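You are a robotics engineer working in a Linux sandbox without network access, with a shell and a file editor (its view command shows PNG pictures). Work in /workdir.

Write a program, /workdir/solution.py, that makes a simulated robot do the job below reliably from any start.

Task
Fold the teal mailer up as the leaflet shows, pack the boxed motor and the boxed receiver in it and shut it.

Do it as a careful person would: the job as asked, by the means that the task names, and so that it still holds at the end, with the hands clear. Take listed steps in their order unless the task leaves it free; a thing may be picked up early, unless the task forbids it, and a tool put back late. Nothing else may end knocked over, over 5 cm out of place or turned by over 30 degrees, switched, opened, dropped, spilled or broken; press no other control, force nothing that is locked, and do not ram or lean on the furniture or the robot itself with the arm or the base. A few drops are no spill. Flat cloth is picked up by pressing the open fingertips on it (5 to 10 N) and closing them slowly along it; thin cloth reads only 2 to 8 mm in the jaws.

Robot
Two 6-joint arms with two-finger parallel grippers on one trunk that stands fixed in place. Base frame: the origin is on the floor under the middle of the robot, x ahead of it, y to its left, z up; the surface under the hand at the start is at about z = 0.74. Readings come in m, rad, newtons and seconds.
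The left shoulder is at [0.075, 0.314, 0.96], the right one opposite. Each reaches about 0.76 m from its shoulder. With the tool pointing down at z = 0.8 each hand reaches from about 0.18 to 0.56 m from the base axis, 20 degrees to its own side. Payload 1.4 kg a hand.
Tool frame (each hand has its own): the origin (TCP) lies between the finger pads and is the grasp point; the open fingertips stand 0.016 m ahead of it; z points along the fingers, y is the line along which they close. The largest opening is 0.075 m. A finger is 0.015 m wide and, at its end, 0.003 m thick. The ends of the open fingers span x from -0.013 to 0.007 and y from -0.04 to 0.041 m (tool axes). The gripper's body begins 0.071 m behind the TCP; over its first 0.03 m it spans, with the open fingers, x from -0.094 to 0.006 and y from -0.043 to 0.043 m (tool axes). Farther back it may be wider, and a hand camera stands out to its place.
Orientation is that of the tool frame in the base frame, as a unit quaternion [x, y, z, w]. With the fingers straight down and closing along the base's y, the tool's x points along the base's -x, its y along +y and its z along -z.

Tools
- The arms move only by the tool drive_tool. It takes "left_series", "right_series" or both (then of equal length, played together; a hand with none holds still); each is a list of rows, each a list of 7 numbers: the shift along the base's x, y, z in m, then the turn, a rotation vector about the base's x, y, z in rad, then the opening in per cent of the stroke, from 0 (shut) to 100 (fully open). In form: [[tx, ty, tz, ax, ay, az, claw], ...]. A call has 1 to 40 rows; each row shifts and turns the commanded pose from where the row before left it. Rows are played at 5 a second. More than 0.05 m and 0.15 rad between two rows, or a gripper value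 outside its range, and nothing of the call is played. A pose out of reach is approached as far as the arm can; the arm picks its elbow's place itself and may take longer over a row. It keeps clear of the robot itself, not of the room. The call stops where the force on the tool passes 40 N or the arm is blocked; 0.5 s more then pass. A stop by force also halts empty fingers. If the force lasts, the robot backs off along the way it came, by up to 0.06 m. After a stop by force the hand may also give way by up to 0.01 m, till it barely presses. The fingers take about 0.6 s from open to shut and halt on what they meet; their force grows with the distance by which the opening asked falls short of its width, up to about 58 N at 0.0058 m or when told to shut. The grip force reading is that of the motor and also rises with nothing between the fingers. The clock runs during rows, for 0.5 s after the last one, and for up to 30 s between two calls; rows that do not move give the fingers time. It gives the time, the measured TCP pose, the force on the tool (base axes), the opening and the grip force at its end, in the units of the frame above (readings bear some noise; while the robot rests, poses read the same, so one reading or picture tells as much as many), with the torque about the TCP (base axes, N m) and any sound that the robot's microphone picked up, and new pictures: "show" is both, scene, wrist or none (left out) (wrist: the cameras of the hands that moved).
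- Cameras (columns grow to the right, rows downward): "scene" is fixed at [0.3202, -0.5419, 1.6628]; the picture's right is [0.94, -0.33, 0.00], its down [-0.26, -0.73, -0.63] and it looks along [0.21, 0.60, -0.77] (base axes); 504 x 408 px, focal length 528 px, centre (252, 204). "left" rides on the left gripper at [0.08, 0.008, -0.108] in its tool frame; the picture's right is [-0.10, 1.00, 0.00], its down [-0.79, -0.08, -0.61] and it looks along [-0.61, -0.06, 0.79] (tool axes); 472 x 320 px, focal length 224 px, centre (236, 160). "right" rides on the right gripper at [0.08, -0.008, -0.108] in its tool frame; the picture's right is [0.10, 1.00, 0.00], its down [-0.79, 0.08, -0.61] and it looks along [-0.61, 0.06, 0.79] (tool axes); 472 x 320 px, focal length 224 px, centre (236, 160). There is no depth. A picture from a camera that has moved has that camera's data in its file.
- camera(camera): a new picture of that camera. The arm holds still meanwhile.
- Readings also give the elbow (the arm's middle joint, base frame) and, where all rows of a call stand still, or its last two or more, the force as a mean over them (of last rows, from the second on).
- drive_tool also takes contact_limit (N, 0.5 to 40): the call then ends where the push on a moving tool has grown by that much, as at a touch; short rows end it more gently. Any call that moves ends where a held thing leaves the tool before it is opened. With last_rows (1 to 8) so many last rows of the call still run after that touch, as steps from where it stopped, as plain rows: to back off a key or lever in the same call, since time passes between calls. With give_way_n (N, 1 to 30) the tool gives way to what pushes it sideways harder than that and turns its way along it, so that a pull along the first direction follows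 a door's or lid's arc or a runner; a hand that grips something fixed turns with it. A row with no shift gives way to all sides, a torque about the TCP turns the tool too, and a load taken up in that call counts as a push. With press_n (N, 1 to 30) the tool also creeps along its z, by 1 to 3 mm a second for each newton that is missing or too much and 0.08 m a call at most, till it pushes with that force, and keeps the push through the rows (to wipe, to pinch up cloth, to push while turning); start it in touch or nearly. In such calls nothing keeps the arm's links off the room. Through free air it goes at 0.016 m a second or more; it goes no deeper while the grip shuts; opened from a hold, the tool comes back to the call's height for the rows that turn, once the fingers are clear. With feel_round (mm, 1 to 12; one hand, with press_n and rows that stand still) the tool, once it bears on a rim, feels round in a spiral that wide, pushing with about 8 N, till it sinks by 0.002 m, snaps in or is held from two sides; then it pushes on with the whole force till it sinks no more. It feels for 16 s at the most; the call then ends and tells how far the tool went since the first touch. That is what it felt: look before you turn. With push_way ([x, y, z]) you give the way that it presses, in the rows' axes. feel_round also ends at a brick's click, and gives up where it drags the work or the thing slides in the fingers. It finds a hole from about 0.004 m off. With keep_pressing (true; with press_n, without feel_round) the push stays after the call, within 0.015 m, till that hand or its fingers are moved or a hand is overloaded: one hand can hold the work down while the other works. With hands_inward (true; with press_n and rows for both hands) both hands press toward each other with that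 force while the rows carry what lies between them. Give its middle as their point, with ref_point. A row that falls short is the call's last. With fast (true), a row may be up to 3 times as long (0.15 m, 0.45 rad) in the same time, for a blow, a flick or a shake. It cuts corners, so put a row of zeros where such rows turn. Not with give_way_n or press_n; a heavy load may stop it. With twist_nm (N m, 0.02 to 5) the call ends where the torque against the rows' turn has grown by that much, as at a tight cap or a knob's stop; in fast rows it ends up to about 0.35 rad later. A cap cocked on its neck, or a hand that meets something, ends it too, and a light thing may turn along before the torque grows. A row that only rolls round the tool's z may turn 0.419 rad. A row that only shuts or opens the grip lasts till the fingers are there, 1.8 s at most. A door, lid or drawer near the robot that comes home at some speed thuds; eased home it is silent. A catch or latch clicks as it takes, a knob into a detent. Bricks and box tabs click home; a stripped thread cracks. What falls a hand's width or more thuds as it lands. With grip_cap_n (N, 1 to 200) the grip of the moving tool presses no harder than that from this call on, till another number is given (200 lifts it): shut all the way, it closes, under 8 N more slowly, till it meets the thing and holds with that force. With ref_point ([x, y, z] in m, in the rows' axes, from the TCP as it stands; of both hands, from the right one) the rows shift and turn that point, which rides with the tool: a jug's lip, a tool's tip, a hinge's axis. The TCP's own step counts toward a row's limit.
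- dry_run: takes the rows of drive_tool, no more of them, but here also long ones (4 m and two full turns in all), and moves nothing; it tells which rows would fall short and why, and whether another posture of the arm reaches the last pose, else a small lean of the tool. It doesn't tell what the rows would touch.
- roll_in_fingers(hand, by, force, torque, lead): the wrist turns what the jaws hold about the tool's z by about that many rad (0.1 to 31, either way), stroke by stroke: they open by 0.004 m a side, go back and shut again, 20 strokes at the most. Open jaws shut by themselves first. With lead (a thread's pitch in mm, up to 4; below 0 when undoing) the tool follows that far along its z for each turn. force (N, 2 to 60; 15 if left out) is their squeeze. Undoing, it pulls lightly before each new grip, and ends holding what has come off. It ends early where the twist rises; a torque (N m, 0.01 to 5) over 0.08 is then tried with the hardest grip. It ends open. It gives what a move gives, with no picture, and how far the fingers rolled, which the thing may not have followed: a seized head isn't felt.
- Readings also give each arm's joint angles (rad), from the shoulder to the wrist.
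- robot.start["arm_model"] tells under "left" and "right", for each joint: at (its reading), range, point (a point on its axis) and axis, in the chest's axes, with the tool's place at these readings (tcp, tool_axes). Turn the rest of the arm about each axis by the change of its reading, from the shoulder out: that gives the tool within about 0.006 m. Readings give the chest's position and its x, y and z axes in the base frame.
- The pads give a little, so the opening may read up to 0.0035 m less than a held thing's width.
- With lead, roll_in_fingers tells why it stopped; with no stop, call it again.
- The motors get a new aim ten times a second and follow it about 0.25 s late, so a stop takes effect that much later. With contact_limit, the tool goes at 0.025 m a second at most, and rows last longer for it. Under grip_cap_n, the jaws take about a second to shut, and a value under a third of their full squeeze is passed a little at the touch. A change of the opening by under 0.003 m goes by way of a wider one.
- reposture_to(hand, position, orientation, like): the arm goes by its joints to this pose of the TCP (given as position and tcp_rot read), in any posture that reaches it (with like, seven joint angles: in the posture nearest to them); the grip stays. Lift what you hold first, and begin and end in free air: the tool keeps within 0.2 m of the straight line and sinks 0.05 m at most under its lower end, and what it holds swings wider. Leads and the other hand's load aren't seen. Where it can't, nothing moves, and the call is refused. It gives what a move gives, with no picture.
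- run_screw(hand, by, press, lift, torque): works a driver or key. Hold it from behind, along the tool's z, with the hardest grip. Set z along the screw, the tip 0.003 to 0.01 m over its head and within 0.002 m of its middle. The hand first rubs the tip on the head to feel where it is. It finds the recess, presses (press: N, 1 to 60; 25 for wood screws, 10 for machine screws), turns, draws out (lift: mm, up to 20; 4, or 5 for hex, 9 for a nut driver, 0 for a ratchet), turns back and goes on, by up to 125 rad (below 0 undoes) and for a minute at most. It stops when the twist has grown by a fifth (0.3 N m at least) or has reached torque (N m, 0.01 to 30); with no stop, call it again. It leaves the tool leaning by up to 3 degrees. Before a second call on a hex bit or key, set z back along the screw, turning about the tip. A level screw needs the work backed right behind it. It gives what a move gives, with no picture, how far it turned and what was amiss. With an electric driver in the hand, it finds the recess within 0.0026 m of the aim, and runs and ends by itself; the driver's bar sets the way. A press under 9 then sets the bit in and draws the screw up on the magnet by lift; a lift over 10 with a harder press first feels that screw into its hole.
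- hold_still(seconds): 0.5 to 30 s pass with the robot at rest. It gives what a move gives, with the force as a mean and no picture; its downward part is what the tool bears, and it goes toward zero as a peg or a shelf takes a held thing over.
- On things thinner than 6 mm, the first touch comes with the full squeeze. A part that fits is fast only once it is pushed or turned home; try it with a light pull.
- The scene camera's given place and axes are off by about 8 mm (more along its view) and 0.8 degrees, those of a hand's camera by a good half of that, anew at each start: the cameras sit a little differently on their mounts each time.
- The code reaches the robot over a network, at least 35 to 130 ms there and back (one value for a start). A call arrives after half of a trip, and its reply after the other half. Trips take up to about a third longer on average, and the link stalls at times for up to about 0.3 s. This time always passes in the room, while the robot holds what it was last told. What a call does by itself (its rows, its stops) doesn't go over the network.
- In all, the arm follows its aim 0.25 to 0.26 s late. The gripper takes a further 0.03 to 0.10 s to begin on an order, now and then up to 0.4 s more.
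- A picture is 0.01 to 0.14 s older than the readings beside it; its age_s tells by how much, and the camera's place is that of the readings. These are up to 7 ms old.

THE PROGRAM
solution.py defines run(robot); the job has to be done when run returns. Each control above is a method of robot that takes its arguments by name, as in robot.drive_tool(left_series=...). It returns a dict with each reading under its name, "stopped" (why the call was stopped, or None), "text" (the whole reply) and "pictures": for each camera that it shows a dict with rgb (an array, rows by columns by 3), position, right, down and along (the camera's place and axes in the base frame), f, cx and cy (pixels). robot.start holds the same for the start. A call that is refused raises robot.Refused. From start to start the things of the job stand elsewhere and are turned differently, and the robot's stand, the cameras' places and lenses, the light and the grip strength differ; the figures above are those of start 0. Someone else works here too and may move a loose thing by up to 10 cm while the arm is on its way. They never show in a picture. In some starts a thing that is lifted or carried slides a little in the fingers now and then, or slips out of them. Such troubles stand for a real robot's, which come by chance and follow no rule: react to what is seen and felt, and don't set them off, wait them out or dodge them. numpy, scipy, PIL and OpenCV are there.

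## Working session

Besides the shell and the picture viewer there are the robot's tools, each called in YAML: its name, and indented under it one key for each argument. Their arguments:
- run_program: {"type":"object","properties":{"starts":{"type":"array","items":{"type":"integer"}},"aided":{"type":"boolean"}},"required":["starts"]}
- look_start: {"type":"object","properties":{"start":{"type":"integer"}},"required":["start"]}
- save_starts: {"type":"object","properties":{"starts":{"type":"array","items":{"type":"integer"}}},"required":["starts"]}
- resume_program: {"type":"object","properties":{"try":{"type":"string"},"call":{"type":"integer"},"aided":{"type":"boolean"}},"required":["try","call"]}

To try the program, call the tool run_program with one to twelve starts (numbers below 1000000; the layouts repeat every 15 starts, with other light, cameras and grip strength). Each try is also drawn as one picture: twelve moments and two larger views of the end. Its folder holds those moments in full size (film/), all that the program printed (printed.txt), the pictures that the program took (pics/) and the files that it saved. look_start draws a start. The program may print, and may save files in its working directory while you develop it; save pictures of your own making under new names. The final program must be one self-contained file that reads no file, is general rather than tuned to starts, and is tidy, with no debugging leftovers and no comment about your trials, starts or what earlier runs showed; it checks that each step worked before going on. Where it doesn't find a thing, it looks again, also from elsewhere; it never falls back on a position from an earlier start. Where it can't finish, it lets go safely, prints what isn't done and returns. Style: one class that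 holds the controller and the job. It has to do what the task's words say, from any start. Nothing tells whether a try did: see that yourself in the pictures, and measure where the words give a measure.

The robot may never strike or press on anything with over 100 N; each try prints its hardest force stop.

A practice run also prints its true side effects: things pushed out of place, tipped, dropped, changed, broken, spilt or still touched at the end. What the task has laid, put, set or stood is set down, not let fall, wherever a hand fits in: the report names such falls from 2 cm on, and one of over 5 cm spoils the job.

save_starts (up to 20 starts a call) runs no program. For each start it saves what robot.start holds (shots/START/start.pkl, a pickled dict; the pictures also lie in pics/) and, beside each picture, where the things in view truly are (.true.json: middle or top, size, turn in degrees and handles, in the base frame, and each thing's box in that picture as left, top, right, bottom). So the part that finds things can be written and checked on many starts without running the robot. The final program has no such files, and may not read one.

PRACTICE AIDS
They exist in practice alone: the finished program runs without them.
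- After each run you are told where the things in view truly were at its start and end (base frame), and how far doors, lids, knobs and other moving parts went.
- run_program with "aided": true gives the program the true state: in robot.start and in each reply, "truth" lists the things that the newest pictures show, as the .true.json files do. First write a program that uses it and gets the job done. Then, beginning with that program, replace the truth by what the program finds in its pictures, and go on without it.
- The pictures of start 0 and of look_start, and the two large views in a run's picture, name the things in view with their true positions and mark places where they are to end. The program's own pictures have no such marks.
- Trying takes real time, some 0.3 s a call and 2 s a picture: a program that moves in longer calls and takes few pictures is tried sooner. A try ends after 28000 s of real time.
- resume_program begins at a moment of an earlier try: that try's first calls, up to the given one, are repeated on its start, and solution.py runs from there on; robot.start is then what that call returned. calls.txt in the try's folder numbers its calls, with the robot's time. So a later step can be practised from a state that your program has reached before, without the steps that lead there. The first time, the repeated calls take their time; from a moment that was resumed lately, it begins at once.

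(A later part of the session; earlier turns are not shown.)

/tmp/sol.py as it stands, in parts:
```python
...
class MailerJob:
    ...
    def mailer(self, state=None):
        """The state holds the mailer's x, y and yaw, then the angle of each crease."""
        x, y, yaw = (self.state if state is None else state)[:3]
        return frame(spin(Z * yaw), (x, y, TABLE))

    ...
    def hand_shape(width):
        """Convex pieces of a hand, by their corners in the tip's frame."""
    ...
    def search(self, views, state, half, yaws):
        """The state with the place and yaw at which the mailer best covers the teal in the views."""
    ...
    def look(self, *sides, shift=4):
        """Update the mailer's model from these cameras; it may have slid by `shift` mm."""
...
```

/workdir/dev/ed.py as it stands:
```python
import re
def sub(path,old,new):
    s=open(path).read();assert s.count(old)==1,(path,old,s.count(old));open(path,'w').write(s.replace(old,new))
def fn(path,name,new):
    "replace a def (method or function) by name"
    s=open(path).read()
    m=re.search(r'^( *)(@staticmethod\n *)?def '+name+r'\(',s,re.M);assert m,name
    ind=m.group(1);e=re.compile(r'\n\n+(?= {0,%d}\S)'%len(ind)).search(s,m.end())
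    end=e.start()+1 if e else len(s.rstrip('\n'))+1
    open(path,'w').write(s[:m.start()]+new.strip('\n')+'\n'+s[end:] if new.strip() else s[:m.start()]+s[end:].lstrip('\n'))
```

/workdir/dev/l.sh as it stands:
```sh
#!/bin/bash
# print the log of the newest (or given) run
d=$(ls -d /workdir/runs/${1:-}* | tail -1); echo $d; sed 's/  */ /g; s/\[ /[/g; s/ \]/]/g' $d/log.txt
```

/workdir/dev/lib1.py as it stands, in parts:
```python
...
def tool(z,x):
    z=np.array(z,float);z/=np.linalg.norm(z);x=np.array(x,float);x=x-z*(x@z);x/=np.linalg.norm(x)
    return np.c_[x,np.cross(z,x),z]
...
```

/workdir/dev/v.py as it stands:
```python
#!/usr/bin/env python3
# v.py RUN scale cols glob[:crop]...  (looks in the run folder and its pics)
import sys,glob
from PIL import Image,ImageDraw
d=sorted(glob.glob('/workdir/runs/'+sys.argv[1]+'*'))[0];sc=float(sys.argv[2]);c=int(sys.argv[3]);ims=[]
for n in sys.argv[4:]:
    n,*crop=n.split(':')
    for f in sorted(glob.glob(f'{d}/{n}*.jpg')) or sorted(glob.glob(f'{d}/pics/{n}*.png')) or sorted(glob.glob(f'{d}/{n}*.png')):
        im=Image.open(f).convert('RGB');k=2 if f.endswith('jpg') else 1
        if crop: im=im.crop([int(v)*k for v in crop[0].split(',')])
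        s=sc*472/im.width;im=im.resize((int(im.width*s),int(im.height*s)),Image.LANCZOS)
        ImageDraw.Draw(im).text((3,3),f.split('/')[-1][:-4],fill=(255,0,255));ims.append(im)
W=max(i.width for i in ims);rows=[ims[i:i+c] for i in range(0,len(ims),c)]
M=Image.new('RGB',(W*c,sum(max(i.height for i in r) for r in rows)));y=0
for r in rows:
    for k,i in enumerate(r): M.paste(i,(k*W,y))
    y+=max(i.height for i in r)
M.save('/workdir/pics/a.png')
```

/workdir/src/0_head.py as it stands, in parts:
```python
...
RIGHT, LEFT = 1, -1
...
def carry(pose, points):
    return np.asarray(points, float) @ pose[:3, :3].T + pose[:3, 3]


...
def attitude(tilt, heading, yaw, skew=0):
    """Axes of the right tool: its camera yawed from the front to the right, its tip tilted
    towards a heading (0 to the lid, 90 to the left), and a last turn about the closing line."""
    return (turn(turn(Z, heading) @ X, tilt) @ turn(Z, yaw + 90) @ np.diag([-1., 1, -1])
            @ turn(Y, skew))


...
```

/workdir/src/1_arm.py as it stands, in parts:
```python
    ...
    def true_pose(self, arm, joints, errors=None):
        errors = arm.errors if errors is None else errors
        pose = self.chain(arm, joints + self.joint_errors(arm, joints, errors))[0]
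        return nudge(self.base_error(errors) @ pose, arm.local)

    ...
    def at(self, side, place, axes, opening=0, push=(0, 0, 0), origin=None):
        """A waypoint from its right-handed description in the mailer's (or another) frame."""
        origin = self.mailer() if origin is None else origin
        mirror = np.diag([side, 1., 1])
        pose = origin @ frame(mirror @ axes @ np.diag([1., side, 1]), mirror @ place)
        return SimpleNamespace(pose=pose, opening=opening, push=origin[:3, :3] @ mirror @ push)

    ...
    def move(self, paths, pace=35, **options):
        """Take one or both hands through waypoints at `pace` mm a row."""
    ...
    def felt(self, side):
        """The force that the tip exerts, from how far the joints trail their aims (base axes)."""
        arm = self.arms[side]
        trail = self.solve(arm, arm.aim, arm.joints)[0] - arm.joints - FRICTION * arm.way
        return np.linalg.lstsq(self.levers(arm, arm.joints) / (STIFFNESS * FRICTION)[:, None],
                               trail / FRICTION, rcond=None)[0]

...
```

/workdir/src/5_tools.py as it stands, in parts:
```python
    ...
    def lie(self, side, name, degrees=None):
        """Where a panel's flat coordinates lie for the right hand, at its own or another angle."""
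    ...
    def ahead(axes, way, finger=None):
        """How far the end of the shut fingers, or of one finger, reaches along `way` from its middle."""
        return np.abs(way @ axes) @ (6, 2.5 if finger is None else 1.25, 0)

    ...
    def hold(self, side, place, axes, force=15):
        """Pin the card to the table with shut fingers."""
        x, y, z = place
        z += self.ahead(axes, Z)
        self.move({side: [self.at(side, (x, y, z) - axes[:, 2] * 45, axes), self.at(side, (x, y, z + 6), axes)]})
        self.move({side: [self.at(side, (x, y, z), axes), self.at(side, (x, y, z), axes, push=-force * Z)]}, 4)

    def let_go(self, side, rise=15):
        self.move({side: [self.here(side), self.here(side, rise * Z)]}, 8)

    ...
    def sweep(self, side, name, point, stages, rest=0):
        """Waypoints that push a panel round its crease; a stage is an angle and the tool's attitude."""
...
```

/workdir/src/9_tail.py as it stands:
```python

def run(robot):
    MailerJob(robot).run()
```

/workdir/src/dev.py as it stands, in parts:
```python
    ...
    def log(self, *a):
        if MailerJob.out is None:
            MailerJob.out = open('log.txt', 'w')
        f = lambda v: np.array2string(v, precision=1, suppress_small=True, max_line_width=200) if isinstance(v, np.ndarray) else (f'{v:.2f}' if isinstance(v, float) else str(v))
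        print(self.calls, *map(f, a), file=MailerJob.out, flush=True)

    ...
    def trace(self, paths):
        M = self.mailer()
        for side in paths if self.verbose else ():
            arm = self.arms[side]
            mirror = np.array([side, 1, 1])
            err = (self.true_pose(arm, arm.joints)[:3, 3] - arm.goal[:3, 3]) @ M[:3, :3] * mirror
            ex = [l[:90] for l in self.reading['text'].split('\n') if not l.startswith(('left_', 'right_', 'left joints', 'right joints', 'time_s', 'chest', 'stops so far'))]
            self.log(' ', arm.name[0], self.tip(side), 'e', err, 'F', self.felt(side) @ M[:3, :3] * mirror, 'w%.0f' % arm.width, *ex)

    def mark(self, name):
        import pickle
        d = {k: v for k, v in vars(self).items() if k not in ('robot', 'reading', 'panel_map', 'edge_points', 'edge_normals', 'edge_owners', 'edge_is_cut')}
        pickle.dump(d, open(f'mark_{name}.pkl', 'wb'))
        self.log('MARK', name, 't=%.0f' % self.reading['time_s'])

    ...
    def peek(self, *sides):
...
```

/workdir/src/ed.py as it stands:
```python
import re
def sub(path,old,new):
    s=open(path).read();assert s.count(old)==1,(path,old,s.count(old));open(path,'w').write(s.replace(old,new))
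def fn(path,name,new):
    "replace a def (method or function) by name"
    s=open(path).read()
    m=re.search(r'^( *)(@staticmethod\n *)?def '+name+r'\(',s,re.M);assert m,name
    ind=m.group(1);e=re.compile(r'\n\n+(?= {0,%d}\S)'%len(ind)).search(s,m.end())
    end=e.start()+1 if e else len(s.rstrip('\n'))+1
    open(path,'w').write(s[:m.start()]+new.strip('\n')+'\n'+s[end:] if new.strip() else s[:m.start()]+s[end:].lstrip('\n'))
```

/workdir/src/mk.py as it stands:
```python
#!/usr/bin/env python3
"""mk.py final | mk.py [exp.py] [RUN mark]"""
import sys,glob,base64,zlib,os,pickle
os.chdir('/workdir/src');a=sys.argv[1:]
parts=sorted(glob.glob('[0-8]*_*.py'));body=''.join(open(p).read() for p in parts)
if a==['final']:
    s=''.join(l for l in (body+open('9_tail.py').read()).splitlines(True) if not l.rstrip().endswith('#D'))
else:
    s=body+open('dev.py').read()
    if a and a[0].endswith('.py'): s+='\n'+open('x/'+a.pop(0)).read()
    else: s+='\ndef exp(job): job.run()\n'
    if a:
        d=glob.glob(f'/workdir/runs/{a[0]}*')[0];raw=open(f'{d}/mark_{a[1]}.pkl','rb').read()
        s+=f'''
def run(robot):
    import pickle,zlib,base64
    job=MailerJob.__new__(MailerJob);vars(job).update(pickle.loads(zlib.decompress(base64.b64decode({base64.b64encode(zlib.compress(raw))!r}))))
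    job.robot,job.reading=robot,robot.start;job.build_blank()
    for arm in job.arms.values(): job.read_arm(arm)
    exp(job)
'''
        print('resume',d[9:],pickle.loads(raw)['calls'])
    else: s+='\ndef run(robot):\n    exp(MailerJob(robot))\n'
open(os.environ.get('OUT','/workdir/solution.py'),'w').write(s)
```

```bash
cd /workdir; dev/l.sh
```

```text
/workdir/runs/023_start3
57 l [10.9 23.1 12.2] e [0.9 -1.9 -0.3] F [0.2 -0.1 0.] w0
58 l [13.9 20.3 0.7] e [3.9 -4.7 -5.9] F [0.9 -0.8 -15.8] w0
60 LOOK [1] 0.98/121 [396.9 2.1] -88.9 d [-3.9 2.1] 
65 15 -25 3 [0.9 -0.4 -0.2 -2.9] [-1.6 0.5 -5.3 -4.1] [-1.3 -2. -2.8 0.5] [0.41, 0.002, 0.741] -89.0 Rbe=7.1
71 15 -12 3 [2.3 -0.5 -0.1 -2.3] [-2. 0.2 -4.7 -1.9] [-1.5 -5. -2.4 2.3] [0.41, 0.002, 0.741] -89.0 Rbe=2.9
77 15 0 3 [0.3 -0.1 0.2 -2.2] [-2.9 0.3 -4.5 -2.4] [-2.4 -3.6 -2.2 1.1] [0.41, 0.002, 0.741] -89.0 Rbe=4.6
83 15 12 3 [-1.5 -0.9 0.4 -1.8] [-3.7 -0.4 -4.9 -3.8] [-2.6 -4.8 -2.4 0.4] [0.41, 0.002, 0.741] -89.0 Rbe=4.6
86 LOOK [1] 0.98/118 [398.6 0.9] -88.9 d [1.7 -1.2] 
91 25 -25 3 [-0.1 -1. 0.6 -1.4] [-3.7 -0.1 -3.8 -1.4] [-14.1 5.4 0.3 1.7] [0.41, 0.002, 0.741] -89.0
97 25 -12 3 [0.7 -0.9 -0. -2.5] [-3.9 0. -3.7 -1.] [-11.3 3.4 -0.4 2.] [0.41, 0.002, 0.741] -89.0 Rbe=1.1
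103 25 0 3 [-0.8 -0.8 0.4 -2.5] [-4.4 0. -3.9 -2.4] [-12.5 4.8 -0.8 -0.] [0.41, 0.002, 0.741] -89.0
109 25 12 3 [0.1 -0.9 0.3 -2.4] [-4.9 -0.3 -4.1 -2.9] [-11.9 -1.4 -0.2 0.9] [0.41, 0.002, 0.741] -89.0 Rbe=1.1
112 LOOK [1] 0.98/119 [396.9 2.7] -88.5 d [-1.7 1.8] 
117 35 -25 3 [0.3 -1. 0.6 -1.6] [-2.2 -0.2 -3.8 -1.3] [-12.1 2.9 1.6 3.3] [0.41, 0.002, 0.741] -89.0
123 35 -12 3 [0.7 -0.8 0.2 -2.2] [-2.7 -0.2 -3.8 -1.4] [-11.6 3.5 0.5 2.4] [0.41, 0.003, 0.741] -89.0
129 35 0 3 [-0. -0.5 0.4 -2.3] [-2.8 0.4 -3.8 -1.9] [-10.8 1.6 0.2 1.7] [0.41, 0.003, 0.741] -89.0
135 35 12 3 [-0.6 -0.7 0.4 -2.7] [-3.5 0. -4.2 -2.7] [-13.4 1.9 -0. 0.6] [0.41, 0.003, 0.741] -89.0
138 LOOK [1] 0.98/115 [397.4 3.4] -88.3 d [0.4 0.7] 
143 15 -25 5.50 [0.8 -0.7 0. -2.3] [-3.1 0.2 -7.1 -2.3] [-2.6 -3.7 -4.5 2.3] [0.41, 0.003, 0.741] -89.0 Rbe=4.8
149 15 -12 5.50 [0.6 -0.5 0.3 -2.] [-3.7 0.3 -6.9 -1.7] [-2.7 -3.1 -4.6 1.9] [0.41, 0.003, 0.741] -89.0 Rbe=5.6
155 15 0 5.50 [-1.4 -0.7 0.6 -1.8] [-3.6 0.2 -7.1 -3.] [-3.4 -2.6 -4.8 0.9] [0.41, 0.003, 0.741] -89.0 Rbe=7.0
161 15 12 5.50 [-3. -1.1 1. -1.] [-5.1 -0.4 -6.3 -2.] [-4.8 -1.9 -4.5 0.6] [0.41, 0.003, 0.741] -88.0 Rbe=9.8
164 LOOK [1] 0.99/117 [398.7 1.6] -88.5 d [1.3 -1.8] 
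169 25 -25 5.50 [-1.4 -0.8 1.1 -0.9] [-5.3 0.3 -5.9 -0.5] [-24.8 5.2 1.1 5.] [0.41, 0.003, 0.741] -88.0 Rbe=0.8
175 25 -12 5.50 [-0.7 -0.9 0.7 -1.3] [-5.8 0.5 -5.7 -0.2] [-20.4 2.6 -0.1 3.8] [0.41, 0.003, 0.741] -88.0 Rbe=0.8
181 25 0 5.50 [-0.9 -0.8 0.6 -1.9] [-6.1 0.3 -6.2 -1.7] [-26.1 7.1 0.4 2.7] [0.41, 0.003, 0.741] -88.0 Rbe=0.7
187 25 12 5.50 [-1.8 -1.2 0.7 -2.2] [-7. -0.3 -6.4 -2.5] [-28.3 7.1 0.6 2.2] [0.41, 0.003, 0.741] -88.0 Rbe=0.7
190 LOOK [1] 0.98/118 [397.3 3.5] -87.9 d [-1.4 1.9] 
195 35 -25 5.50 [-1.4 -1. 1.4 -1.1] [-3.3 0.1 -6.3 -1.9] [-24. 6.7 1.8 4.] [0.409, 0.003, 0.741] -88.0 Rbe=0.5
201 35 -12 5.50 [-0.5 -0.6 0.6 -2.] [-3.4 0.4 -6.2 -1.4] [-3.4 -4.9 -3.7 1.9] [0.409, 0.004, 0.741] -88.0 Rbe=3.3
207 35 0 5.50 [-2.1 -0.7 1.2 -1.6] [-4.1 0.4 -6. -1.7] [-23.4 4.7 1. 2.3] [0.409, 0.004, 0.741] -88.0 Rbe=0.5
213 35 12 5.50 [-1.8 -0.9 1. -1.9] [-4.7 0.3 -5.9 -2.] [-26.1 6. 1.4 2.6] [0.41, 0.004, 0.741] -88.0 Rbe=0.7
```

```bash
cd /workdir/src
python3 - <<'EOF'
from ed import *
fn('5_tools.py','pry','''
    def pry(self, side, name, edge, outward, axes, degrees, force):
        """Lift a flat panel by the friction of one fingertip on its edge."""
        opening = 30
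        lower = axes[:, 1] * -np.sign(axes[2, 1]) * (opening / 2 + 1.25)
        offset = outward * self.ahead(axes, outward, 1) + Z * self.ahead(axes, Z, 1) - lower

        def go(pace, *steps):
            path = []
            for angle, gap, rise, inward, up in steps:
                panel = self.lie(side, name, angle)
                path.append(self.at(side, carry(panel, edge) + offset + gap * outward + rise * Z, axes, opening,
                                    panel[:3, :3] @ (up * Z - inward * outward)))
            self.move({side: path}, pace)

        go(35, (0, 12, 35, 0, 0), (0, 7, 6, 0, 0))
        go(4, (0, 7, 0, 0, 0), (0, 7, 0, 0, -3))
        go(3, (0, 0, 0, 2, -3), (0, 0, 0, force + 2, -3), (0, 0, 0, force, 0),
           *[(angle, 0, 0, force, force / 4) for angle in np.linspace(0, degrees, 5)[1:]])
        self.log(self.peek(side))  #D
        go(6, (degrees * .6, 0, 0, force / 2, 0), (degrees / 2, 0, 0, 0, 0), (degrees / 2, 20, 0, 0, 0))
''')
EOF
cat > x/a.py <<'EOF'
def exp(j):
    R,L=RIGHT,LEFT
    j.hold(L,(-10,5,3),attitude(48,0,90),16)
    j.pry(R,'back ear',(119,66,0),X,attitude(12,90,0),40,4.5)
    j.look(R)
    j.mark('pried')
    A=attitude(48,95,10)
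    j.move({R:[j.at(R,(140,76,25),A),j.at(R,(125,76,5),A)]})
    j.move({R:[j.at(R,(105,76,4),A),j.at(R,(88,76,6),A),j.at(R,(68,78,16),A)]},5)
    j.look(R)
    path=j.sweep(R,'back',(66,86),[(30,(48,95,10)),(90,(50,97,10)),(130,(50,100,20))])
    for i in range(0,len(path),3):
        j.move({R:path[i:i+3]},6);j.log(j.peek(R))
    j.mark('b130')
EOF
./mk.py a.py 016 cal2
```

```text
resume runs/016_start3 56
```

resume_program:
  try: "runs/016_start3"
  call: 56
  aided: true

```text
start 3: the program ran to its end; ended at 95 s after 19 calls; force stops 0; side effects: mb box is still touched; picture: runs/024_start3/film.png
truly, at the start (base frame, m): teal mailer middle [0.452, -0.034, 0.741], turned -96.0 degrees; boxed motor middle [0.39, 0.242, 0.75], turned 45.0 degrees; teal mailer inside top [0.456, -0.034, 0.743], turned -96.0 degrees; boxed receiver middle [0.404, -0.3, 0.748], turned 23.0 degrees; teal mailer right front ear middle [0.371, -0.125, 0.741], turned to -0.0 degrees (shut 90.0, open 0.0); teal mailer right inner wall middle [0.434, -0.208, 0.741], turned to -0.0 degrees (shut 90.0, open 0.0); teal mailer right wall top middle [0.437, -0.177, 0.741], turned to -0.0 degrees (shut 90.0, open 0.0); teal mailer right outer wall middle [0.441, -0.145, 0.741], turned to -0.0 degrees (shut 90.0, open 0.0); teal mailer left front ear middle [0.39, 0.072, 0.741], turned to -0.0 degrees (shut 90.0, open 0.0); teal mailer front wall middle [0.379, -0.026, 0.741], turned to 0.0 degrees (shut 90.0, open 0.0); teal mailer right back ear middle [0.513, -0.139, 0.741], turned to 0.0 degrees (shut 90.0, open 0.0); teal mailer left outer wall middle [0.462, 0.078, 0.741], turned to -0.0 degrees (shut 90.0, open 0.0); teal mailer left wall top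 middle [0.466, 0.11, 0.741], turned to -0.0 degrees (shut 90.0, open 0.0); teal mailer left inner wall middle [0.469, 0.14, 0.741], turned to -0.0 degrees (shut 90.0, open 0.0); teal mailer back wall middle [0.524, -0.041, 0.741], turned to -0.0 degrees (shut 90.0, open 0.0); teal mailer right lid wing middle [0.586, -0.14, 0.741], turned to 0.0 degrees (shut 90.0, open 0.0)
truly, at the end (base frame, m): teal mailer middle [0.41, 0.002, 0.741], turned -89.0 degrees; boxed motor middle [0.39, 0.242, 0.75], turned 45.0 degrees; teal mailer inside top [0.414, 0.002, 0.743], turned -89.0 degrees; boxed receiver middle [0.404, -0.3, 0.748], turned 23.0 degrees; teal mailer right outer wall middle [0.412, -0.11, 0.742], turned to 0.0 degrees (shut 90.0, open 0.0); teal mailer front wall middle [0.337, 0.001, 0.742], turned to 0.2 degrees (shut 90.0, open 0.0); teal mailer right wall top middle [0.413, -0.141, 0.742], turned to -0.0 degrees (shut 90.0, open 0.0); teal mailer right back ear middle [0.483, -0.095, 0.741], turned to 0.0 degrees (shut 90.0, open 0.0); teal mailer back wall middle [0.483, 0.004, 0.741], turned to 0.0 degrees (shut 90.0, open 0.0); teal mailer right front ear middle [0.34, -0.098, 0.742], turned to 0.0 degrees (shut 90.0, open 0.0); teal mailer right inner wall middle [0.413, -0.172, 0.742], turned to -0.0 degrees (shut 90.0, open 0.0); teal mailer left outer wall middle [0.407, 0.114, 0.742], turned to 0.2 degrees (shut 90.0, open 0.0); teal mailer left front ear middle [0.336, 0.1, 0.742], turned to 0.0 degrees (shut 90.0, open 0.0); teal mailer left back ear middle [0.479, 0.103, 0.742], turned to 0.1 degrees (shut 90.0, open 0.0); teal mailer right lid wing middle [0.555, -0.087, 0.742], turned to 0.1 degrees (shut 90.0, open 0.0); teal mailer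 lid middle [0.554, 0.005, 0.741], turned to -0.0 degrees (shut 90.0, open 0.0)
truly, parts that move: teal mailer right front ear turns from 90 (shut) to 0 (open) degrees: -0 at the start, -0 to -0 on the way, 0 at the end; teal mailer right inner wall turns from 90 (shut) to 0 (open) degrees: -0 at the start, -0 to -0 on the way, -0 at the end; teal mailer right wall top turns from 90 (shut) to 0 (open) degrees: -0 at the start, -0 to -0 on the way, -0 at the end; teal mailer right outer wall turns from 90 (shut) to 0 (open) degrees: -0 at the start, -0 to -0 on the way, 0 at the end; teal mailer left front ear turns from 90 (shut) to 0 (open) degrees: -0 at the start, -0 to -0 on the way, 0 at the end; teal mailer front wall turns from 90 (shut) to 0 (open) degrees: 0 at the start, 0 to 0.2 on the way, 0.2 at the end; teal mailer right back ear turns from 90 (shut) to 0 (open) degrees: 0 at the start, 0 to 0.1 on the way, 0 at the end; teal mailer left outer wall turns from 90 (shut) to 0 (open) degrees: -0 at the start, -0 to 0.2 on the way, 0.2 at the end
```

```bash
cd /workdir; dev/l.sh; dev/v.py 024 .7 4 '0*right'
```

```text
/workdir/runs/024_start3
57 l [-9. 3.9 12.] e [1. -1.1 1.1] F [0.1 0.3 -0.6] w0
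58 l [-11.4 0.5 -0.5] e [-1.4 -4.5 -5.3] F [0.4 0.3 -14.7] w0
59 r [112.9 60.2 7.4] e [1.6 -5.8 -2.3] F [0.5 -0. 1.6] w30
60 r [113.4 60.2 3.] e [2. -5.8 -0.7] F [0.1 0.3 -2.2] w30
61 r [77.2 62.5 25.4] e [-19. -3.5 -3.7] F [-0. 0.2 1.3] w30
62 [0.409, 0.002, 0.741] -89.0
63 r [120.6 65. 15.5] e [-1.9 -1. -1.7] F [0.2 0.4 -0.4] w30
64 LOOK [1] 0.98/107 [398.8 0.9] -88.7 d [-2. 0.8] 
64 MARK pried t=82
65 r [125.2 74.5 4.4] e [0.2 -1.5 -0.6] F [0.1 -0. 0.3] w0
66 r [67.6 78.1 13.8] e [-0.4 0.1 -2.2] F [0.2 -0.1 0.1] w0
67 LOOK [1] 0.96/123 [397.4 3.9] -88.6 d [-1.4 3.] 
68 r [64. 68.6 29.7] e [-2. -8.9 2.1] F [0.3 -0.2 0.7] w0
69 [0.41, 0.002, 0.741] -89.0
70 r [63.5 45.8 37.6] e [-2.5 -16.8 -2.] F [0.5 -0.3 0.6] w0
71 [0.41, 0.002, 0.741] -89.0
72 r [63.8 20.1 36.1] e [-2.2 -22.4 -7.5] F [1.1 -0.5 0.1] w0
73 [0.41, 0.002, 0.741] -89.0
74 r [68.2 -1.9 23.9] e [2.2 -25.1 -13.9] F [1.1 -0.1 -0.2] w0
75 [0.41, 0.002, 0.741] -89.0
75 MARK b130 t=95
```

```bash
cd /workdir/src; python3 - <<'EOF'
from ed import *
sub('5_tools.py',"""(0, 0, 0, force + 2, -3), (0, 0, 0, force, 0),
           *[""","""(0, 0, 0, force + 2, -3))
        go(3, (0, 0, 0, force, -1), (0, 0, 0, force, 0),
           *[""")
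sub('5_tools.py',"(0, 7, 6, 0, 0))\n","(0, 7, 6, 0, 0))\n        self.look(side)\n")
sub('x/a.py',"    j.mark('pried')\n","    j.mark('pried')\n    if j.angle(('back ear',R))<8: return\n")
sub('x/a.py',"attitude(12,90,0)","attitude(14,90,0)")
EOF
./mk.py a.py 016 cal2
```

```text
resume runs/016_start3 56
```

resume_program:
  try: "runs/016_start3"
  call: 56
  aided: true

```text
start 3: the program ran to its end; ended at 84 s after 10 calls; force stops 0; side effects: mb box is still touched; picture: runs/025_start3/film.png
truly, at the start (base frame, m): teal mailer middle [0.452, -0.034, 0.741], turned -96.0 degrees; boxed motor middle [0.39, 0.242, 0.75], turned 45.0 degrees; teal mailer inside top [0.456, -0.034, 0.743], turned -96.0 degrees; boxed receiver middle [0.404, -0.3, 0.748], turned 23.0 degrees; teal mailer right front ear middle [0.371, -0.125, 0.741], turned to -0.0 degrees (shut 90.0, open 0.0); teal mailer right inner wall middle [0.434, -0.208, 0.741], turned to -0.0 degrees (shut 90.0, open 0.0); teal mailer right wall top middle [0.437, -0.177, 0.741], turned to -0.0 degrees (shut 90.0, open 0.0); teal mailer right outer wall middle [0.441, -0.145, 0.741], turned to -0.0 degrees (shut 90.0, open 0.0); teal mailer left front ear middle [0.39, 0.072, 0.741], turned to -0.0 degrees (shut 90.0, open 0.0); teal mailer front wall middle [0.379, -0.026, 0.741], turned to 0.0 degrees (shut 90.0, open 0.0); teal mailer right back ear middle [0.513, -0.139, 0.741], turned to 0.0 degrees (shut 90.0, open 0.0); teal mailer left outer wall middle [0.462, 0.078, 0.741], turned to -0.0 degrees (shut 90.0, open 0.0); teal mailer left wall top middle [0.466, 0.11, 0.741], turned to -0.0 degrees (shut 90.0, open 0.0); teal mailer left inner wall middle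 [0.469, 0.14, 0.741], turned to -0.0 degrees (shut 90.0, open 0.0); teal mailer back wall middle [0.524, -0.041, 0.741], turned to -0.0 degrees (shut 90.0, open 0.0); teal mailer right lid wing middle [0.586, -0.14, 0.741], turned to 0.0 degrees (shut 90.0, open 0.0)
truly, at the end (base frame, m): teal mailer middle [0.409, 0.002, 0.741], turned -89.0 degrees; boxed motor middle [0.39, 0.242, 0.75], turned 45.0 degrees; teal mailer inside top [0.413, 0.002, 0.743], turned -89.0 degrees; boxed receiver middle [0.404, -0.3, 0.748], turned 23.0 degrees; teal mailer right back ear middle [0.483, -0.096, 0.742], turned to 0.0 degrees (shut 90.0, open 0.0); teal mailer front wall middle [0.337, 0.001, 0.742], turned to 0.2 degrees (shut 90.0, open 0.0); teal mailer right outer wall middle [0.412, -0.11, 0.742], turned to 0.1 degrees (shut 90.0, open 0.0); teal mailer right wall top middle [0.412, -0.142, 0.742], turned to -0.0 degrees (shut 90.0, open 0.0); teal mailer back wall middle [0.483, 0.003, 0.741], turned to 0.0 degrees (shut 90.0, open 0.0); teal mailer right inner wall middle [0.413, -0.173, 0.742], turned to -0.0 degrees (shut 90.0, open 0.0); teal mailer right lid wing middle [0.555, -0.088, 0.742], turned to 0.1 degrees (shut 90.0, open 0.0); teal mailer left outer wall middle [0.407, 0.114, 0.742], turned to 0.2 degrees (shut 90.0, open 0.0); teal mailer left front ear middle [0.336, 0.1, 0.742], turned to 0.0 degrees (shut 90.0, open 0.0); teal mailer left back ear middle [0.479, 0.102, 0.742], turned to 0.1 degrees (shut 90.0, open 0.0); teal mailer lid middle [0.554, 0.005, 0.742], turned to -0.0 degrees (shut 90.0, open 0.0); teal mailer left wall top middle [0.407, 0.146, 0.742], turned to -0.0 degrees (shut 90.0, open 0.0)
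truly, parts that move: teal mailer right front ear turns from 90 (shut) to 0 (open) degrees: -0 at the start, -0 to -0 on the way, 0 at the end; teal mailer right inner wall turns from 90 (shut) to 0 (open) degrees: -0 at the start, -0 to -0 on the way, -0 at the end; teal mailer right wall top turns from 90 (shut) to 0 (open) degrees: -0 at the start, -0 to -0 on the way, -0 at the end; teal mailer right outer wall turns from 90 (shut) to 0 (open) degrees: -0 at the start, -0 to 0.1 on the way, 0.1 at the end; teal mailer left front ear turns from 90 (shut) to 0 (open) degrees: -0 at the start, -0 to -0 on the way, 0 at the end; teal mailer front wall turns from 90 (shut) to 0 (open) degrees: 0 at the start, 0 to 0.2 on the way, 0.2 at the end; teal mailer right back ear turns from 90 (shut) to 0 (open) degrees: 0 at the start, 0 to 0.1 on the way, 0 at the end; teal mailer left outer wall turns from 90 (shut) to 0 (open) degrees: -0 at the start, -0 to 0.2 on the way, 0.2 at the end
```

```bash
cd /workdir; dev/l.sh; dev/v.py 025 .7 4 '0*right'
```

```text
/workdir/runs/025_start3
57 l [-8.8 3.8 12.6] e [1.2 -1.2 1.8] F [-0.2 0.5 0.] w0
58 l [-12.2 0.5 -0.6] e [-2.2 -4.5 -5.4] F [0.5 0.5 -14.9] w0
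59 r [113.3 60.1 7.9] e [1.9 -5.9 -2.4] F [0.5 -0.1 1.3] w30
60 LOOK [1] 0.98/107 [397.1 1.9] -88.8 d [-3.8 1.9] 
61 r [111.7 63.8 4.6] e [0.3 -2.2 0.4] F [-0.1 0.3 -2.9] w30
62 r [100.8 64.7 5.4] e [-3.6 -1.2 1.2] F [-6. 0.3 -3.5] w31
63 r [77.4 62. 25.2] e [-18.9 -4.1 -4.4] F [0.1 0.1 1.2] w30
64 [0.409, 0.002, 0.741] -89.0
65 r [121.2 65.9 17.1] e [-1.4 -0.1 -0.5] F [0.1 0.2 -1.] w30
66 LOOK [1] 0.96/113 [398.3 0.5] -88.8 d [1.2 -1.4] 
66 MARK pried t=84
```

```bash
cd /workdir/src; cat > x/a.py <<'EOF'
def exp(self):
    R,L=RIGHT,LEFT
    name='back ear';outward=X
    self.hold(L,(10,25,3),attitude(35,60,20),18)
    self.verbose=False
    for n,(tilt,skew,push) in enumerate([(t,s,p) for p in (4.5,) for t in (6,11,16,21) for s in (-32,-22,-12,0,12)]):
        A=attitude(15,70,10)
        self.hold(R,(105,66,3),A,5);self.let_go(R,30)
        if n%5==0: self.look(R)
        edge=(119,66,0)
        axes, opening = attitude(tilt, 90, 0, skew), 30 if tilt>12 else 60
        lower = axes[:, 1] * -np.sign(axes[2, 1]) * (opening / 2 + 1.25)
        offset = outward * self.ahead(axes, outward, 1) + Z * self.ahead(axes, Z, 1) - lower
        def go(pace, *steps):
            self.move({R: [self.at(R, carry(self.lie(R, name, 0), edge) + offset + gap * outward
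                                      + rise * Z, axes, opening, -inward * outward - down * Z)
                              for gap, rise, inward, down in steps]}, pace)
            arm=self.arms[R];e=(self.true_pose(arm, arm.joints)[:3, 3] - arm.goal[:3, 3]) @ self.mailer()[:3, :3]
            return np.r_[e[[0,2]],(self.felt(R)@self.mailer()[:3,:3])[[0,2]]]
        try:
            go(35, (10, 25, 0, 0), (6, 6, 0, 0))
            a=go(4, (6, 0, 0, 0), (6, 0, 0, 3))
            b=go(3, (0, 0, 2, 3), (0, 0, push+2, 3))
            c=go(3, (0, 0, push, 1), (0, 0, push, 0),(0,10,push,0))
            self.log(tilt,skew,push,a,b,c,self.peek(R)[-14:])
            go(4, (0, 2, push/2, 0),(0,2,0,0), (10, 4, 0, 0),(10,15,0,0))
        except Failed as e:
            self.log(tilt,skew,push,e)
EOF
./mk.py a.py 016 cal2
```

```text
resume runs/016_start3 56
```

resume_program:
  try: "runs/016_start3"
  call: 56
  aided: true

```text
start 3: the program ran to its end; ended at 338 s after 180 calls; force stops 0; side effects: mb box is still touched; picture: runs/026_start3/film.png
truly, at the start (base frame, m): teal mailer middle [0.452, -0.034, 0.741], turned -96.0 degrees; boxed motor middle [0.39, 0.242, 0.75], turned 45.0 degrees; teal mailer inside top [0.456, -0.034, 0.743], turned -96.0 degrees; boxed receiver middle [0.404, -0.3, 0.748], turned 23.0 degrees; teal mailer right front ear middle [0.371, -0.125, 0.741], turned to -0.0 degrees (shut 90.0, open 0.0); teal mailer right inner wall middle [0.434, -0.208, 0.741], turned to -0.0 degrees (shut 90.0, open 0.0); teal mailer right wall top middle [0.437, -0.177, 0.741], turned to -0.0 degrees (shut 90.0, open 0.0); teal mailer right outer wall middle [0.441, -0.145, 0.741], turned to -0.0 degrees (shut 90.0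, open 0.0); teal mailer left front ear middle [0.39, 0.072, 0.741], turned to -0.0 degrees (shut 90.0, open 0.0); teal mailer front wall middle [0.379, -0.026, 0.741], turned to 0.0 degrees (shut 90.0, open 0.0); teal mailer right back ear middle [0.513, -0.139, 0.741], turned to 0.0 degrees (shut 90.0, open 0.0); teal mailer left outer wall middle [0.462, 0.078, 0.741], turned to -0.0 degrees (shut 90.0, open 0.0); teal mailer left wall top middle [0.466, 0.11, 0.741], turned to -0.0 degrees (shut 90.0, open 0.0); teal mailer left inner wall middle [0.469, 0.14, 0.741], turned to -0.0 degrees (shut 90.0, open 0.0); teal mailer back wall middle [0.524, -0.041, 0.741], turned to -0.0 degrees (shut 90.0, open 0.0); teal mailer right lid wing middle [0.586, -0.14, 0.741], turned to 0.0 degrees (shut 90.0, open 0.0)
truly, at the end (base frame, m): teal mailer middle [0.409, 0.002, 0.741], turned -89.0 degrees; boxed motor middle [0.39, 0.242, 0.75], turned 45.0 degrees; teal mailer inside top [0.413, 0.002, 0.743], turned -89.0 degrees; boxed receiver middle [0.404, -0.3, 0.748], turned 23.0 degrees; teal mailer right back ear middle [0.483, -0.095, 0.741], turned to 0.0 degrees (shut 90.0, open 0.0); teal mailer back wall middle [0.483, 0.004, 0.741], turned to 0.0 degrees (shut 90.0, open 0.0); teal mailer right outer wall middle [0.412, -0.11, 0.742], turned to 0.0 degrees (shut 90.0, open 0.0); teal mailer right wall top middle [0.413, -0.142, 0.742], turned to -0.0 degrees (shut 90.0, open 0.0); teal mailer right lid wing middle [0.555, -0.087, 0.742], turned to 0.1 degrees (shut 90.0, open 0.0); teal mailer left back ear middle [0.479, 0.103, 0.742], turned to 0.1 degrees (shut 90.0, open 0.0); teal mailer left outer wall middle [0.407, 0.114, 0.742], turned to 0.1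 degrees (shut 90.0, open 0.0); teal mailer right inner wall middle [0.413, -0.173, 0.742], turned to -0.0 degrees (shut 90.0, open 0.0); teal mailer front wall middle [0.337, 0.001, 0.742], turned to 0.1 degrees (shut 90.0, open 0.0); teal mailer lid middle [0.554, 0.005, 0.742], turned to 0.0 degrees (shut 90.0, open 0.0); teal mailer left front ear middle [0.336, 0.1, 0.742], turned to 0.0 degrees (shut 90.0, open 0.0); teal mailer left wall top middle [0.406, 0.146, 0.742], turned to -0.0 degrees (shut 90.0, open 0.0)
truly, parts that move: teal mailer right front ear turns from 90 (shut) to 0 (open) degrees: -0 at the start, -0 to -0 on the way, -0 at the end; teal mailer right inner wall turns from 90 (shut) to 0 (open) degrees: -0 at the start, -0 to -0 on the way, -0 at the end; teal mailer right wall top turns from 90 (shut) to 0 (open) degrees: -0 at the start, -0 to -0 on the way, -0 at the end; teal mailer right outer wall turns from 90 (shut) to 0 (open) degrees: -0 at the start, -0 to -0 on the way, 0 at the end; teal mailer left front ear turns from 90 (shut) to 0 (open) degrees: -0 at the start, -0 to -0 on the way, 0 at the end; teal mailer front wall turns from 90 (shut) to 0 (open) degrees: 0 at the start, 0 to 0.2 on the way, 0.1 at the end; teal mailer right back ear turns from 90 (shut) to 0 (open) degrees: 0 at the start, -0.1 to 13.4 on the way, 0 at the end; teal mailer left outer wall turns from 90 (shut) to 0 (open) degrees: -0 at the start, -0 to 0.1 on the way, 0.1 at the end
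```

```bash
cd /workdir; dev/l.sh
```

```text
/workdir/runs/026_start3
57 l [11. 23.2 12.8] e [1. -1.8 0.3] F [-0.1 0. -0.6] w0
58 l [14.3 19. 0.4] e [4.3 -6. -6.2] F [0.9 -0.7 -15.7] w0
62 LOOK [1] 0.99/89 [397.4 1.8] -88.9 d [-3.4 1.8] 
67 6 -32 4.50 [0.1 -0.8 -0.1 -3.2] [-2.4 -0.2 -6.5 -4.2] [-1.9 -3.1 -4.2 0.7] -89.0 Rbe=8.3
76 6 -22 4.50 [-0.2 -0.8 0. -2.3] [-2.8 -0. -6.4 -3.4] [-2. -3.9 -4.1 1.6] -89.0 Rbe=7.1
85 6 -12 4.50 [0.1 -0.6 0.2 -1.8] [-2.9 -0.5 -5.9 -1.6] [-2.3 -3.4 -3.8 2.1] -89.0 Rbe=7.5
94 6 0 4.50 [0.8 -1.8 -0.1 -1.5] [-2.9 -0.6 -5.9 -2.1] [-2.8 -3.3 -3.9 1.2] -89.0 Rbe=8.3
98 UNREACH right [99.3 66. 29.7] [0.3 1.5 0.2 1.6 1.3 0.3] 0.40
98 6 12 4.50 the right hand cannot reach its place
102 LOOK [1] 1.00/85 [397.2 2.1] -88.7 d [-0.2 0.3] 
107 11 -32 4.50 [0.6 -1.4 0.1 -2.1] [-2.4 -0.4 -6.7 -3.8] [-2.6 -2.3 -3.9 1.4] -89.0 Rbe=9.3
116 11 -22 4.50 [-0.6 -1. 0.4 -0.9] [-2.3 -0.3 -6.1 -2.3] [-2.3 -0.7 -4. 1.2] -89.0 Rbe=11.2
125 11 -12 4.50 [-0.7 -0.8 0.4 -0.9] [-3.1 -0.4 -5.9 -1.3] [-2.8 -2.9 -3.9 2.2] -89.0 Rbe=8.8
134 11 0 4.50 [-0.3 -1.1 0.4 -0.6] [-3.1 -0.7 -5.9 -1.3] [-3.2 -1.6 -3.8 2.3] -89.0 Rbe=11.3
143 11 12 4.50 [-2.4 -1.4 0.3 -2.6] [-5.3 -0.9 -5.2 -0.7] [-24.4 8.2 -0.4 0.5] , 0.741] -89.0
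148 LOOK [1] 1.00/86 [397.1 2.3] -88.6 d [-0.2 0.2] 
153 16 -32 4.50 [-2.1 -1.1 1.4 0.5] [-2.8 0. -5.6 -0.3] [-2.6 -2. -3.2 4.3] -89.0 Rbe=9.0
162 16 -22 4.50 [-0.4 -0.8 0.6 -0.8] [-3.1 0. -5.9 -1.2] [-2.9 -0.5 -3.5 2.8] -89.0 Rbe=11.3
171 16 -12 4.50 [-2. -1. 1. -0.4] [-2.7 0.2 -5.9 -1.4] [-3.1 0.4 -3.7 1.8] -89.0 Rbe=12.9
180 16 0 4.50 [-2.5 -0.7 0.9 -0.8] [-3.1 -0. -5.6 -1.3] [-3.3 -1.6 -3.7 1.8] -89.0 Rbe=10.4
189 16 12 4.50 [-3.9 -1.1 1.3 -0.8] [-3.9 -0.7 -5.7 -2.1] [-4.2 0.1 -3.5 1.1] -89.0 Rbe=13.4
194 LOOK [1] 1.00/85 [397.8 1.5] -88.6 d [0.7 -0.8] 
199 21 -32 4.50 [-0.8 -1.3 1.4 0.5] [-3.6 -0.2 -5.6 -1.6] [-3.6 -2.8 -2.8 3.5] -89.0 Rbe=8.6
208 21 -22 4.50 [-1.9 -0.9 1.7 0.6] [-4.2 -0. -4.7 0.7] [-20.5 3.4 0.9 5.4] -89.0 Rbe=0.5
217 21 -12 4.50 [-1.5 -0.9 1.2 -0.3] [-4.5 0. -5. -0.1] [-22.1 7.6 0.7 3.7] -89.0 Rbe=0.7
226 21 0 4.50 [-2.2 -0.7 1.2 -0.7] [-4.4 0.1 -5. -0.9] [-23.2 7.3 0.8 3.] , 0.741] -89.0
235 21 12 4.50 [-2.9 -1.2 1.5 0.] [-5.3 -0.5 -4.8 -0.7] [-27.5 8. 1.6 2.8] -89.0 Rbe=0.8
```

```bash
cd /workdir/src; python3 - <<'EOF'
from ed import *
sub('5_tools.py',"opening = 30\n","opening = 60\n")
sub('5_tools.py',"go(4, (0, 7, 0, 0, 0), (0, 7, 0, 0, -3))","go(4, (0, 7, 0, 0, 0), (0, 7, 0, 0, -4))")
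sub('5_tools.py',"go(3, (0, 0, 0, 2, -3), (0, 0, 0, force + 2, -3))","go(3, (0, 0, 0, 2.5, -4), (0, 0, 0, force + 2.5, -3.5))")
EOF
cat > x/a.py <<'EOF'
def exp(j):
    R,L=RIGHT,LEFT
    j.hold(L,(20,0,3),attitude(48,0,90),16)
    j.pry(R,'back ear',(119,68,0),X,attitude(8,90,0,-18),40,4.5)
    j.look(R)
    j.mark('pried')
    if j.angle(('back ear',R))<8: return
    A=attitude(48,95,10)
    j.move({R:[j.at(R,(140,76,25),A),j.at(R,(125,76,5),A)]})
    j.move({R:[j.at(R,(105,76,4),A),j.at(R,(88,76,6),A),j.at(R,(68,78,16),A)]},5)
    j.look(R)
    path=j.sweep(R,'back',(66,86),[(30,(48,95,10)),(90,(50,97,10)),(130,(50,100,20))])
    for i in range(0,len(path),3):
        j.move({R:path[i:i+3]},6);j.log(j.peek(R))
    j.mark('b130')
EOF
./mk.py a.py 016 cal2
```

```text
resume runs/016_start3 56
```

resume_program:
  try: "runs/016_start3"
  call: 56
  aided: true

```text
start 3: the program ran to its end; ended at 84 s after 10 calls; force stops 0; side effects: mb box is still touched; picture: runs/027_start3/film.png
truly, at the start (base frame, m): teal mailer middle [0.452, -0.034, 0.741], turned -96.0 degrees; boxed motor middle [0.39, 0.242, 0.75], turned 45.0 degrees; teal mailer inside top [0.456, -0.034, 0.743], turned -96.0 degrees; boxed receiver middle [0.404, -0.3, 0.748], turned 23.0 degrees; teal mailer right front ear middle [0.371, -0.125, 0.741], turned to -0.0 degrees (shut 90.0, open 0.0); teal mailer right inner wall middle [0.434, -0.208, 0.741], turned to -0.0 degrees (shut 90.0, open 0.0); teal mailer right wall top middle [0.437, -0.177, 0.741], turned to -0.0 degrees (shut 90.0, open 0.0); teal mailer right outer wall middle [0.441, -0.145, 0.741], turned to -0.0 degrees (shut 90.0, open 0.0); teal mailer left front ear middle [0.39,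 0.072, 0.741], turned to -0.0 degrees (shut 90.0, open 0.0); teal mailer front wall middle [0.379, -0.026, 0.741], turned to 0.0 degrees (shut 90.0, open 0.0); teal mailer right back ear middle [0.513, -0.139, 0.741], turned to 0.0 degrees (shut 90.0, open 0.0); teal mailer left outer wall middle [0.462, 0.078, 0.741], turned to -0.0 degrees (shut 90.0, open 0.0); teal mailer left wall top middle [0.466, 0.11, 0.741], turned to -0.0 degrees (shut 90.0, open 0.0); teal mailer left inner wall middle [0.469, 0.14, 0.741], turned to -0.0 degrees (shut 90.0, open 0.0); teal mailer back wall middle [0.524, -0.041, 0.741], turned to -0.0 degrees (shut 90.0, open 0.0); teal mailer right lid wing middle [0.586, -0.14, 0.741], turned to 0.0 degrees (shut 90.0, open 0.0)
truly, at the end (base frame, m): teal mailer middle [0.41, 0.003, 0.741], turned -89.0 degrees; boxed motor middle [0.39, 0.242, 0.75], turned 45.0 degrees; teal mailer inside top [0.414, 0.003, 0.743], turned -89.0 degrees; boxed receiver middle [0.404, -0.3, 0.748], turned 23.0 degrees; teal mailer right back ear middle [0.483, -0.094, 0.743], turned to 4.9 degrees (shut 90.0, open 0.0); teal mailer front wall middle [0.337, 0.001, 0.742], turned to 0.2 degrees (shut 90.0, open 0.0); teal mailer right outer wall middle [0.412, -0.109, 0.742], turned to 0.1 degrees (shut 90.0, open 0.0); teal mailer right wall top middle [0.413, -0.141, 0.742], turned to -0.0 degrees (shut 90.0, open 0.0); teal mailer back wall middle [0.483, 0.005, 0.742], turned to 0.0 degrees (shut 90.0, open 0.0); teal mailer right lid wing middle [0.556, -0.086, 0.742], turned to 0.1 degrees (shut 90.0, open 0.0); teal mailer right inner wall middle [0.414, -0.172, 0.742], turned to -0.0 degrees (shut 90.0, open 0.0); teal mailer left outer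 wall middle [0.407, 0.115, 0.742], turned to 0.1 degrees (shut 90.0, open 0.0); teal mailer left front ear middle [0.336, 0.1, 0.742], turned to 0.0 degrees (shut 90.0, open 0.0); teal mailer left back ear middle [0.479, 0.104, 0.742], turned to 0.1 degrees (shut 90.0, open 0.0); teal mailer left wall top middle [0.406, 0.147, 0.742], turned to -0.0 degrees (shut 90.0, open 0.0); teal mailer lid middle [0.554, 0.006, 0.742], turned to -0.0 degrees (shut 90.0, open 0.0)
truly, parts that move: teal mailer right front ear turns from 90 (shut) to 0 (open) degrees: -0 at the start, -0 to -0 on the way, -0 at the end; teal mailer right inner wall turns from 90 (shut) to 0 (open) degrees: -0 at the start, -0 to -0 on the way, -0 at the end; teal mailer right wall top turns from 90 (shut) to 0 (open) degrees: -0 at the start, -0 to -0 on the way, -0 at the end; teal mailer right outer wall turns from 90 (shut) to 0 (open) degrees: -0 at the start, -0 to 0.1 on the way, 0.1 at the end; teal mailer left front ear turns from 90 (shut) to 0 (open) degrees: -0 at the start, -0 to -0 on the way, 0 at the end; teal mailer front wall turns from 90 (shut) to 0 (open) degrees: 0 at the start, 0 to 0.2 on the way, 0.2 at the end; teal mailer right back ear turns from 90 (shut) to 0 (open) degrees: 0 at the start, 0 to 6.5 on the way, 4.9 at the end; teal mailer left outer wall turns from 90 (shut) to 0 (open) degrees: -0 at the start, -0 to 0.1 on the way, 0.1 at the end
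```

```bash
cd /workdir; dev/l.sh; dev/v.py 027 .7 4 '0*right'
```

```text
/workdir/runs/027_start3
57 l [20.9 -1.2 12.1] e [0.9 -1.2 1.2] F [0. 0.3 -0.3] w0
58 l [18.1 -4.3 -0.4] e [-1.9 -4.3 -5.2] F [0.5 0.5 -14.9] w0
59 r [98.6 61.3 9.4] e [2.1 -6.7 -3.1] F [0.4 -0.3 1.8] w60
60 LOOK [1] 0.86/137 [397.3 1.2] -89.0 d [-3.5 1.2] 
61 r [98.9 62.7 6.2] e [2.4 -5.3 -0.] F [-0.6 0.8 -4.7] w60
62 r [84.6 62.8 7.2] e [-4.9 -5.2 0.9] F [-6.6 0.9 -4.] w60
63 r [81.1 63.2 24.8] e [-0.3 -4.9 -6.9] F [-3.6 -0.1 0.1] w60
64 [0.41, 0.003, 0.741] -89.0 Rbe=4.9
65 r [108. 67.6 20.1] e [0.3 -0.5 0.4] F [-0.3 0.6 -1.2] w60
66 LOOK [1] 0.91/141 [398.3 1.] -88.6 d [1. -0.2] Rbe=5(5)
66 MARK pried t=84
```

View /workdir/pics/a.png

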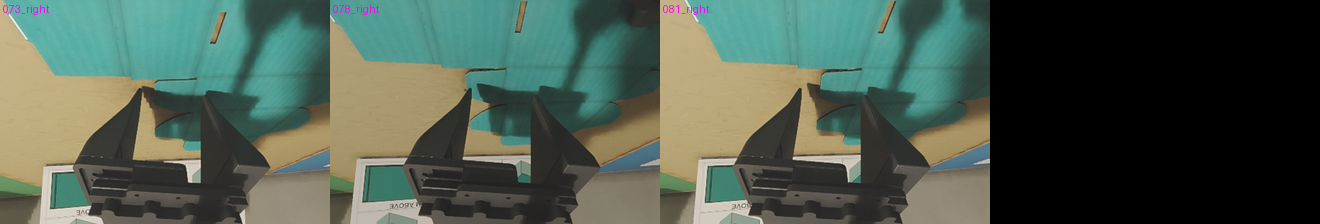

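```bash
cd /workdir/src; cat >> dev.py <<'EOF'
    _clouds = {}

    def cloud(self, w):
        from scipy.spatial import ConvexHull
        w = int(round(w / 5) * 5)
        if w not in self._clouds:
            P = []
            for piece in self.hand_shape(w):
                for t in piece[ConvexHull(piece).simplices].astype(float):
                    n = int(max(np.linalg.norm(t[0] - t[1]), np.linalg.norm(t[0] - t[2]), np.linalg.norm(t[1] - t[2])) / 9) + 1
                    P += [t[0] + (t[1] - t[0]) * i / n + (t[2] - t[0]) * j / n for i in range(n + 1) for j in range(n + 1 - i)]
            P = np.array(P)
            self._clouds[w] = P[np.unique(np.round(P / 8), axis=0, return_index=True)[1]]
        return self._clouds[w]

    def gap(self):
        from scipy.spatial import cKDTree
        a, b = [carry(self.true_pose(arm, arm.joints), self.cloud(arm.width)) for arm in self.arms.values()]
        return cKDTree(a).query(b, distance_upper_bound=60)[0].min()

EOF
python3 - <<'EOF'
from ed import *
sub('dev.py',"'w%.0f' % arm.width, *ex)","'w%.0f' % arm.width, *ex, *(['GAP %.0f' % self.gap()] if self.gap() < 35 else []))")
sub('x/a.py',"    j.hold(L,(20,0,3),attitude(48,0,90),16)\n","    j.hold(L,(10,20,3),attitude(35,70,10),16)\n")
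sub('x/a.py',"    A=attitude(48,95,10)\n","    j.let_go(L,30);j.hold(L,(5,0,3),attitude(48,0,90),16)\n    A=attitude(48,95,10)\n")
sub('x/a.py',"    j.look(R)\n    j.mark('pried')","    j.move({R:[j.at(R,(150,66,40),attitude(40,90,5))]})\n    j.look(R)\n    j.mark('pried')")
EOF
./mk.py a.py 016 cal2
```

```text
resume runs/016_start3 56
```

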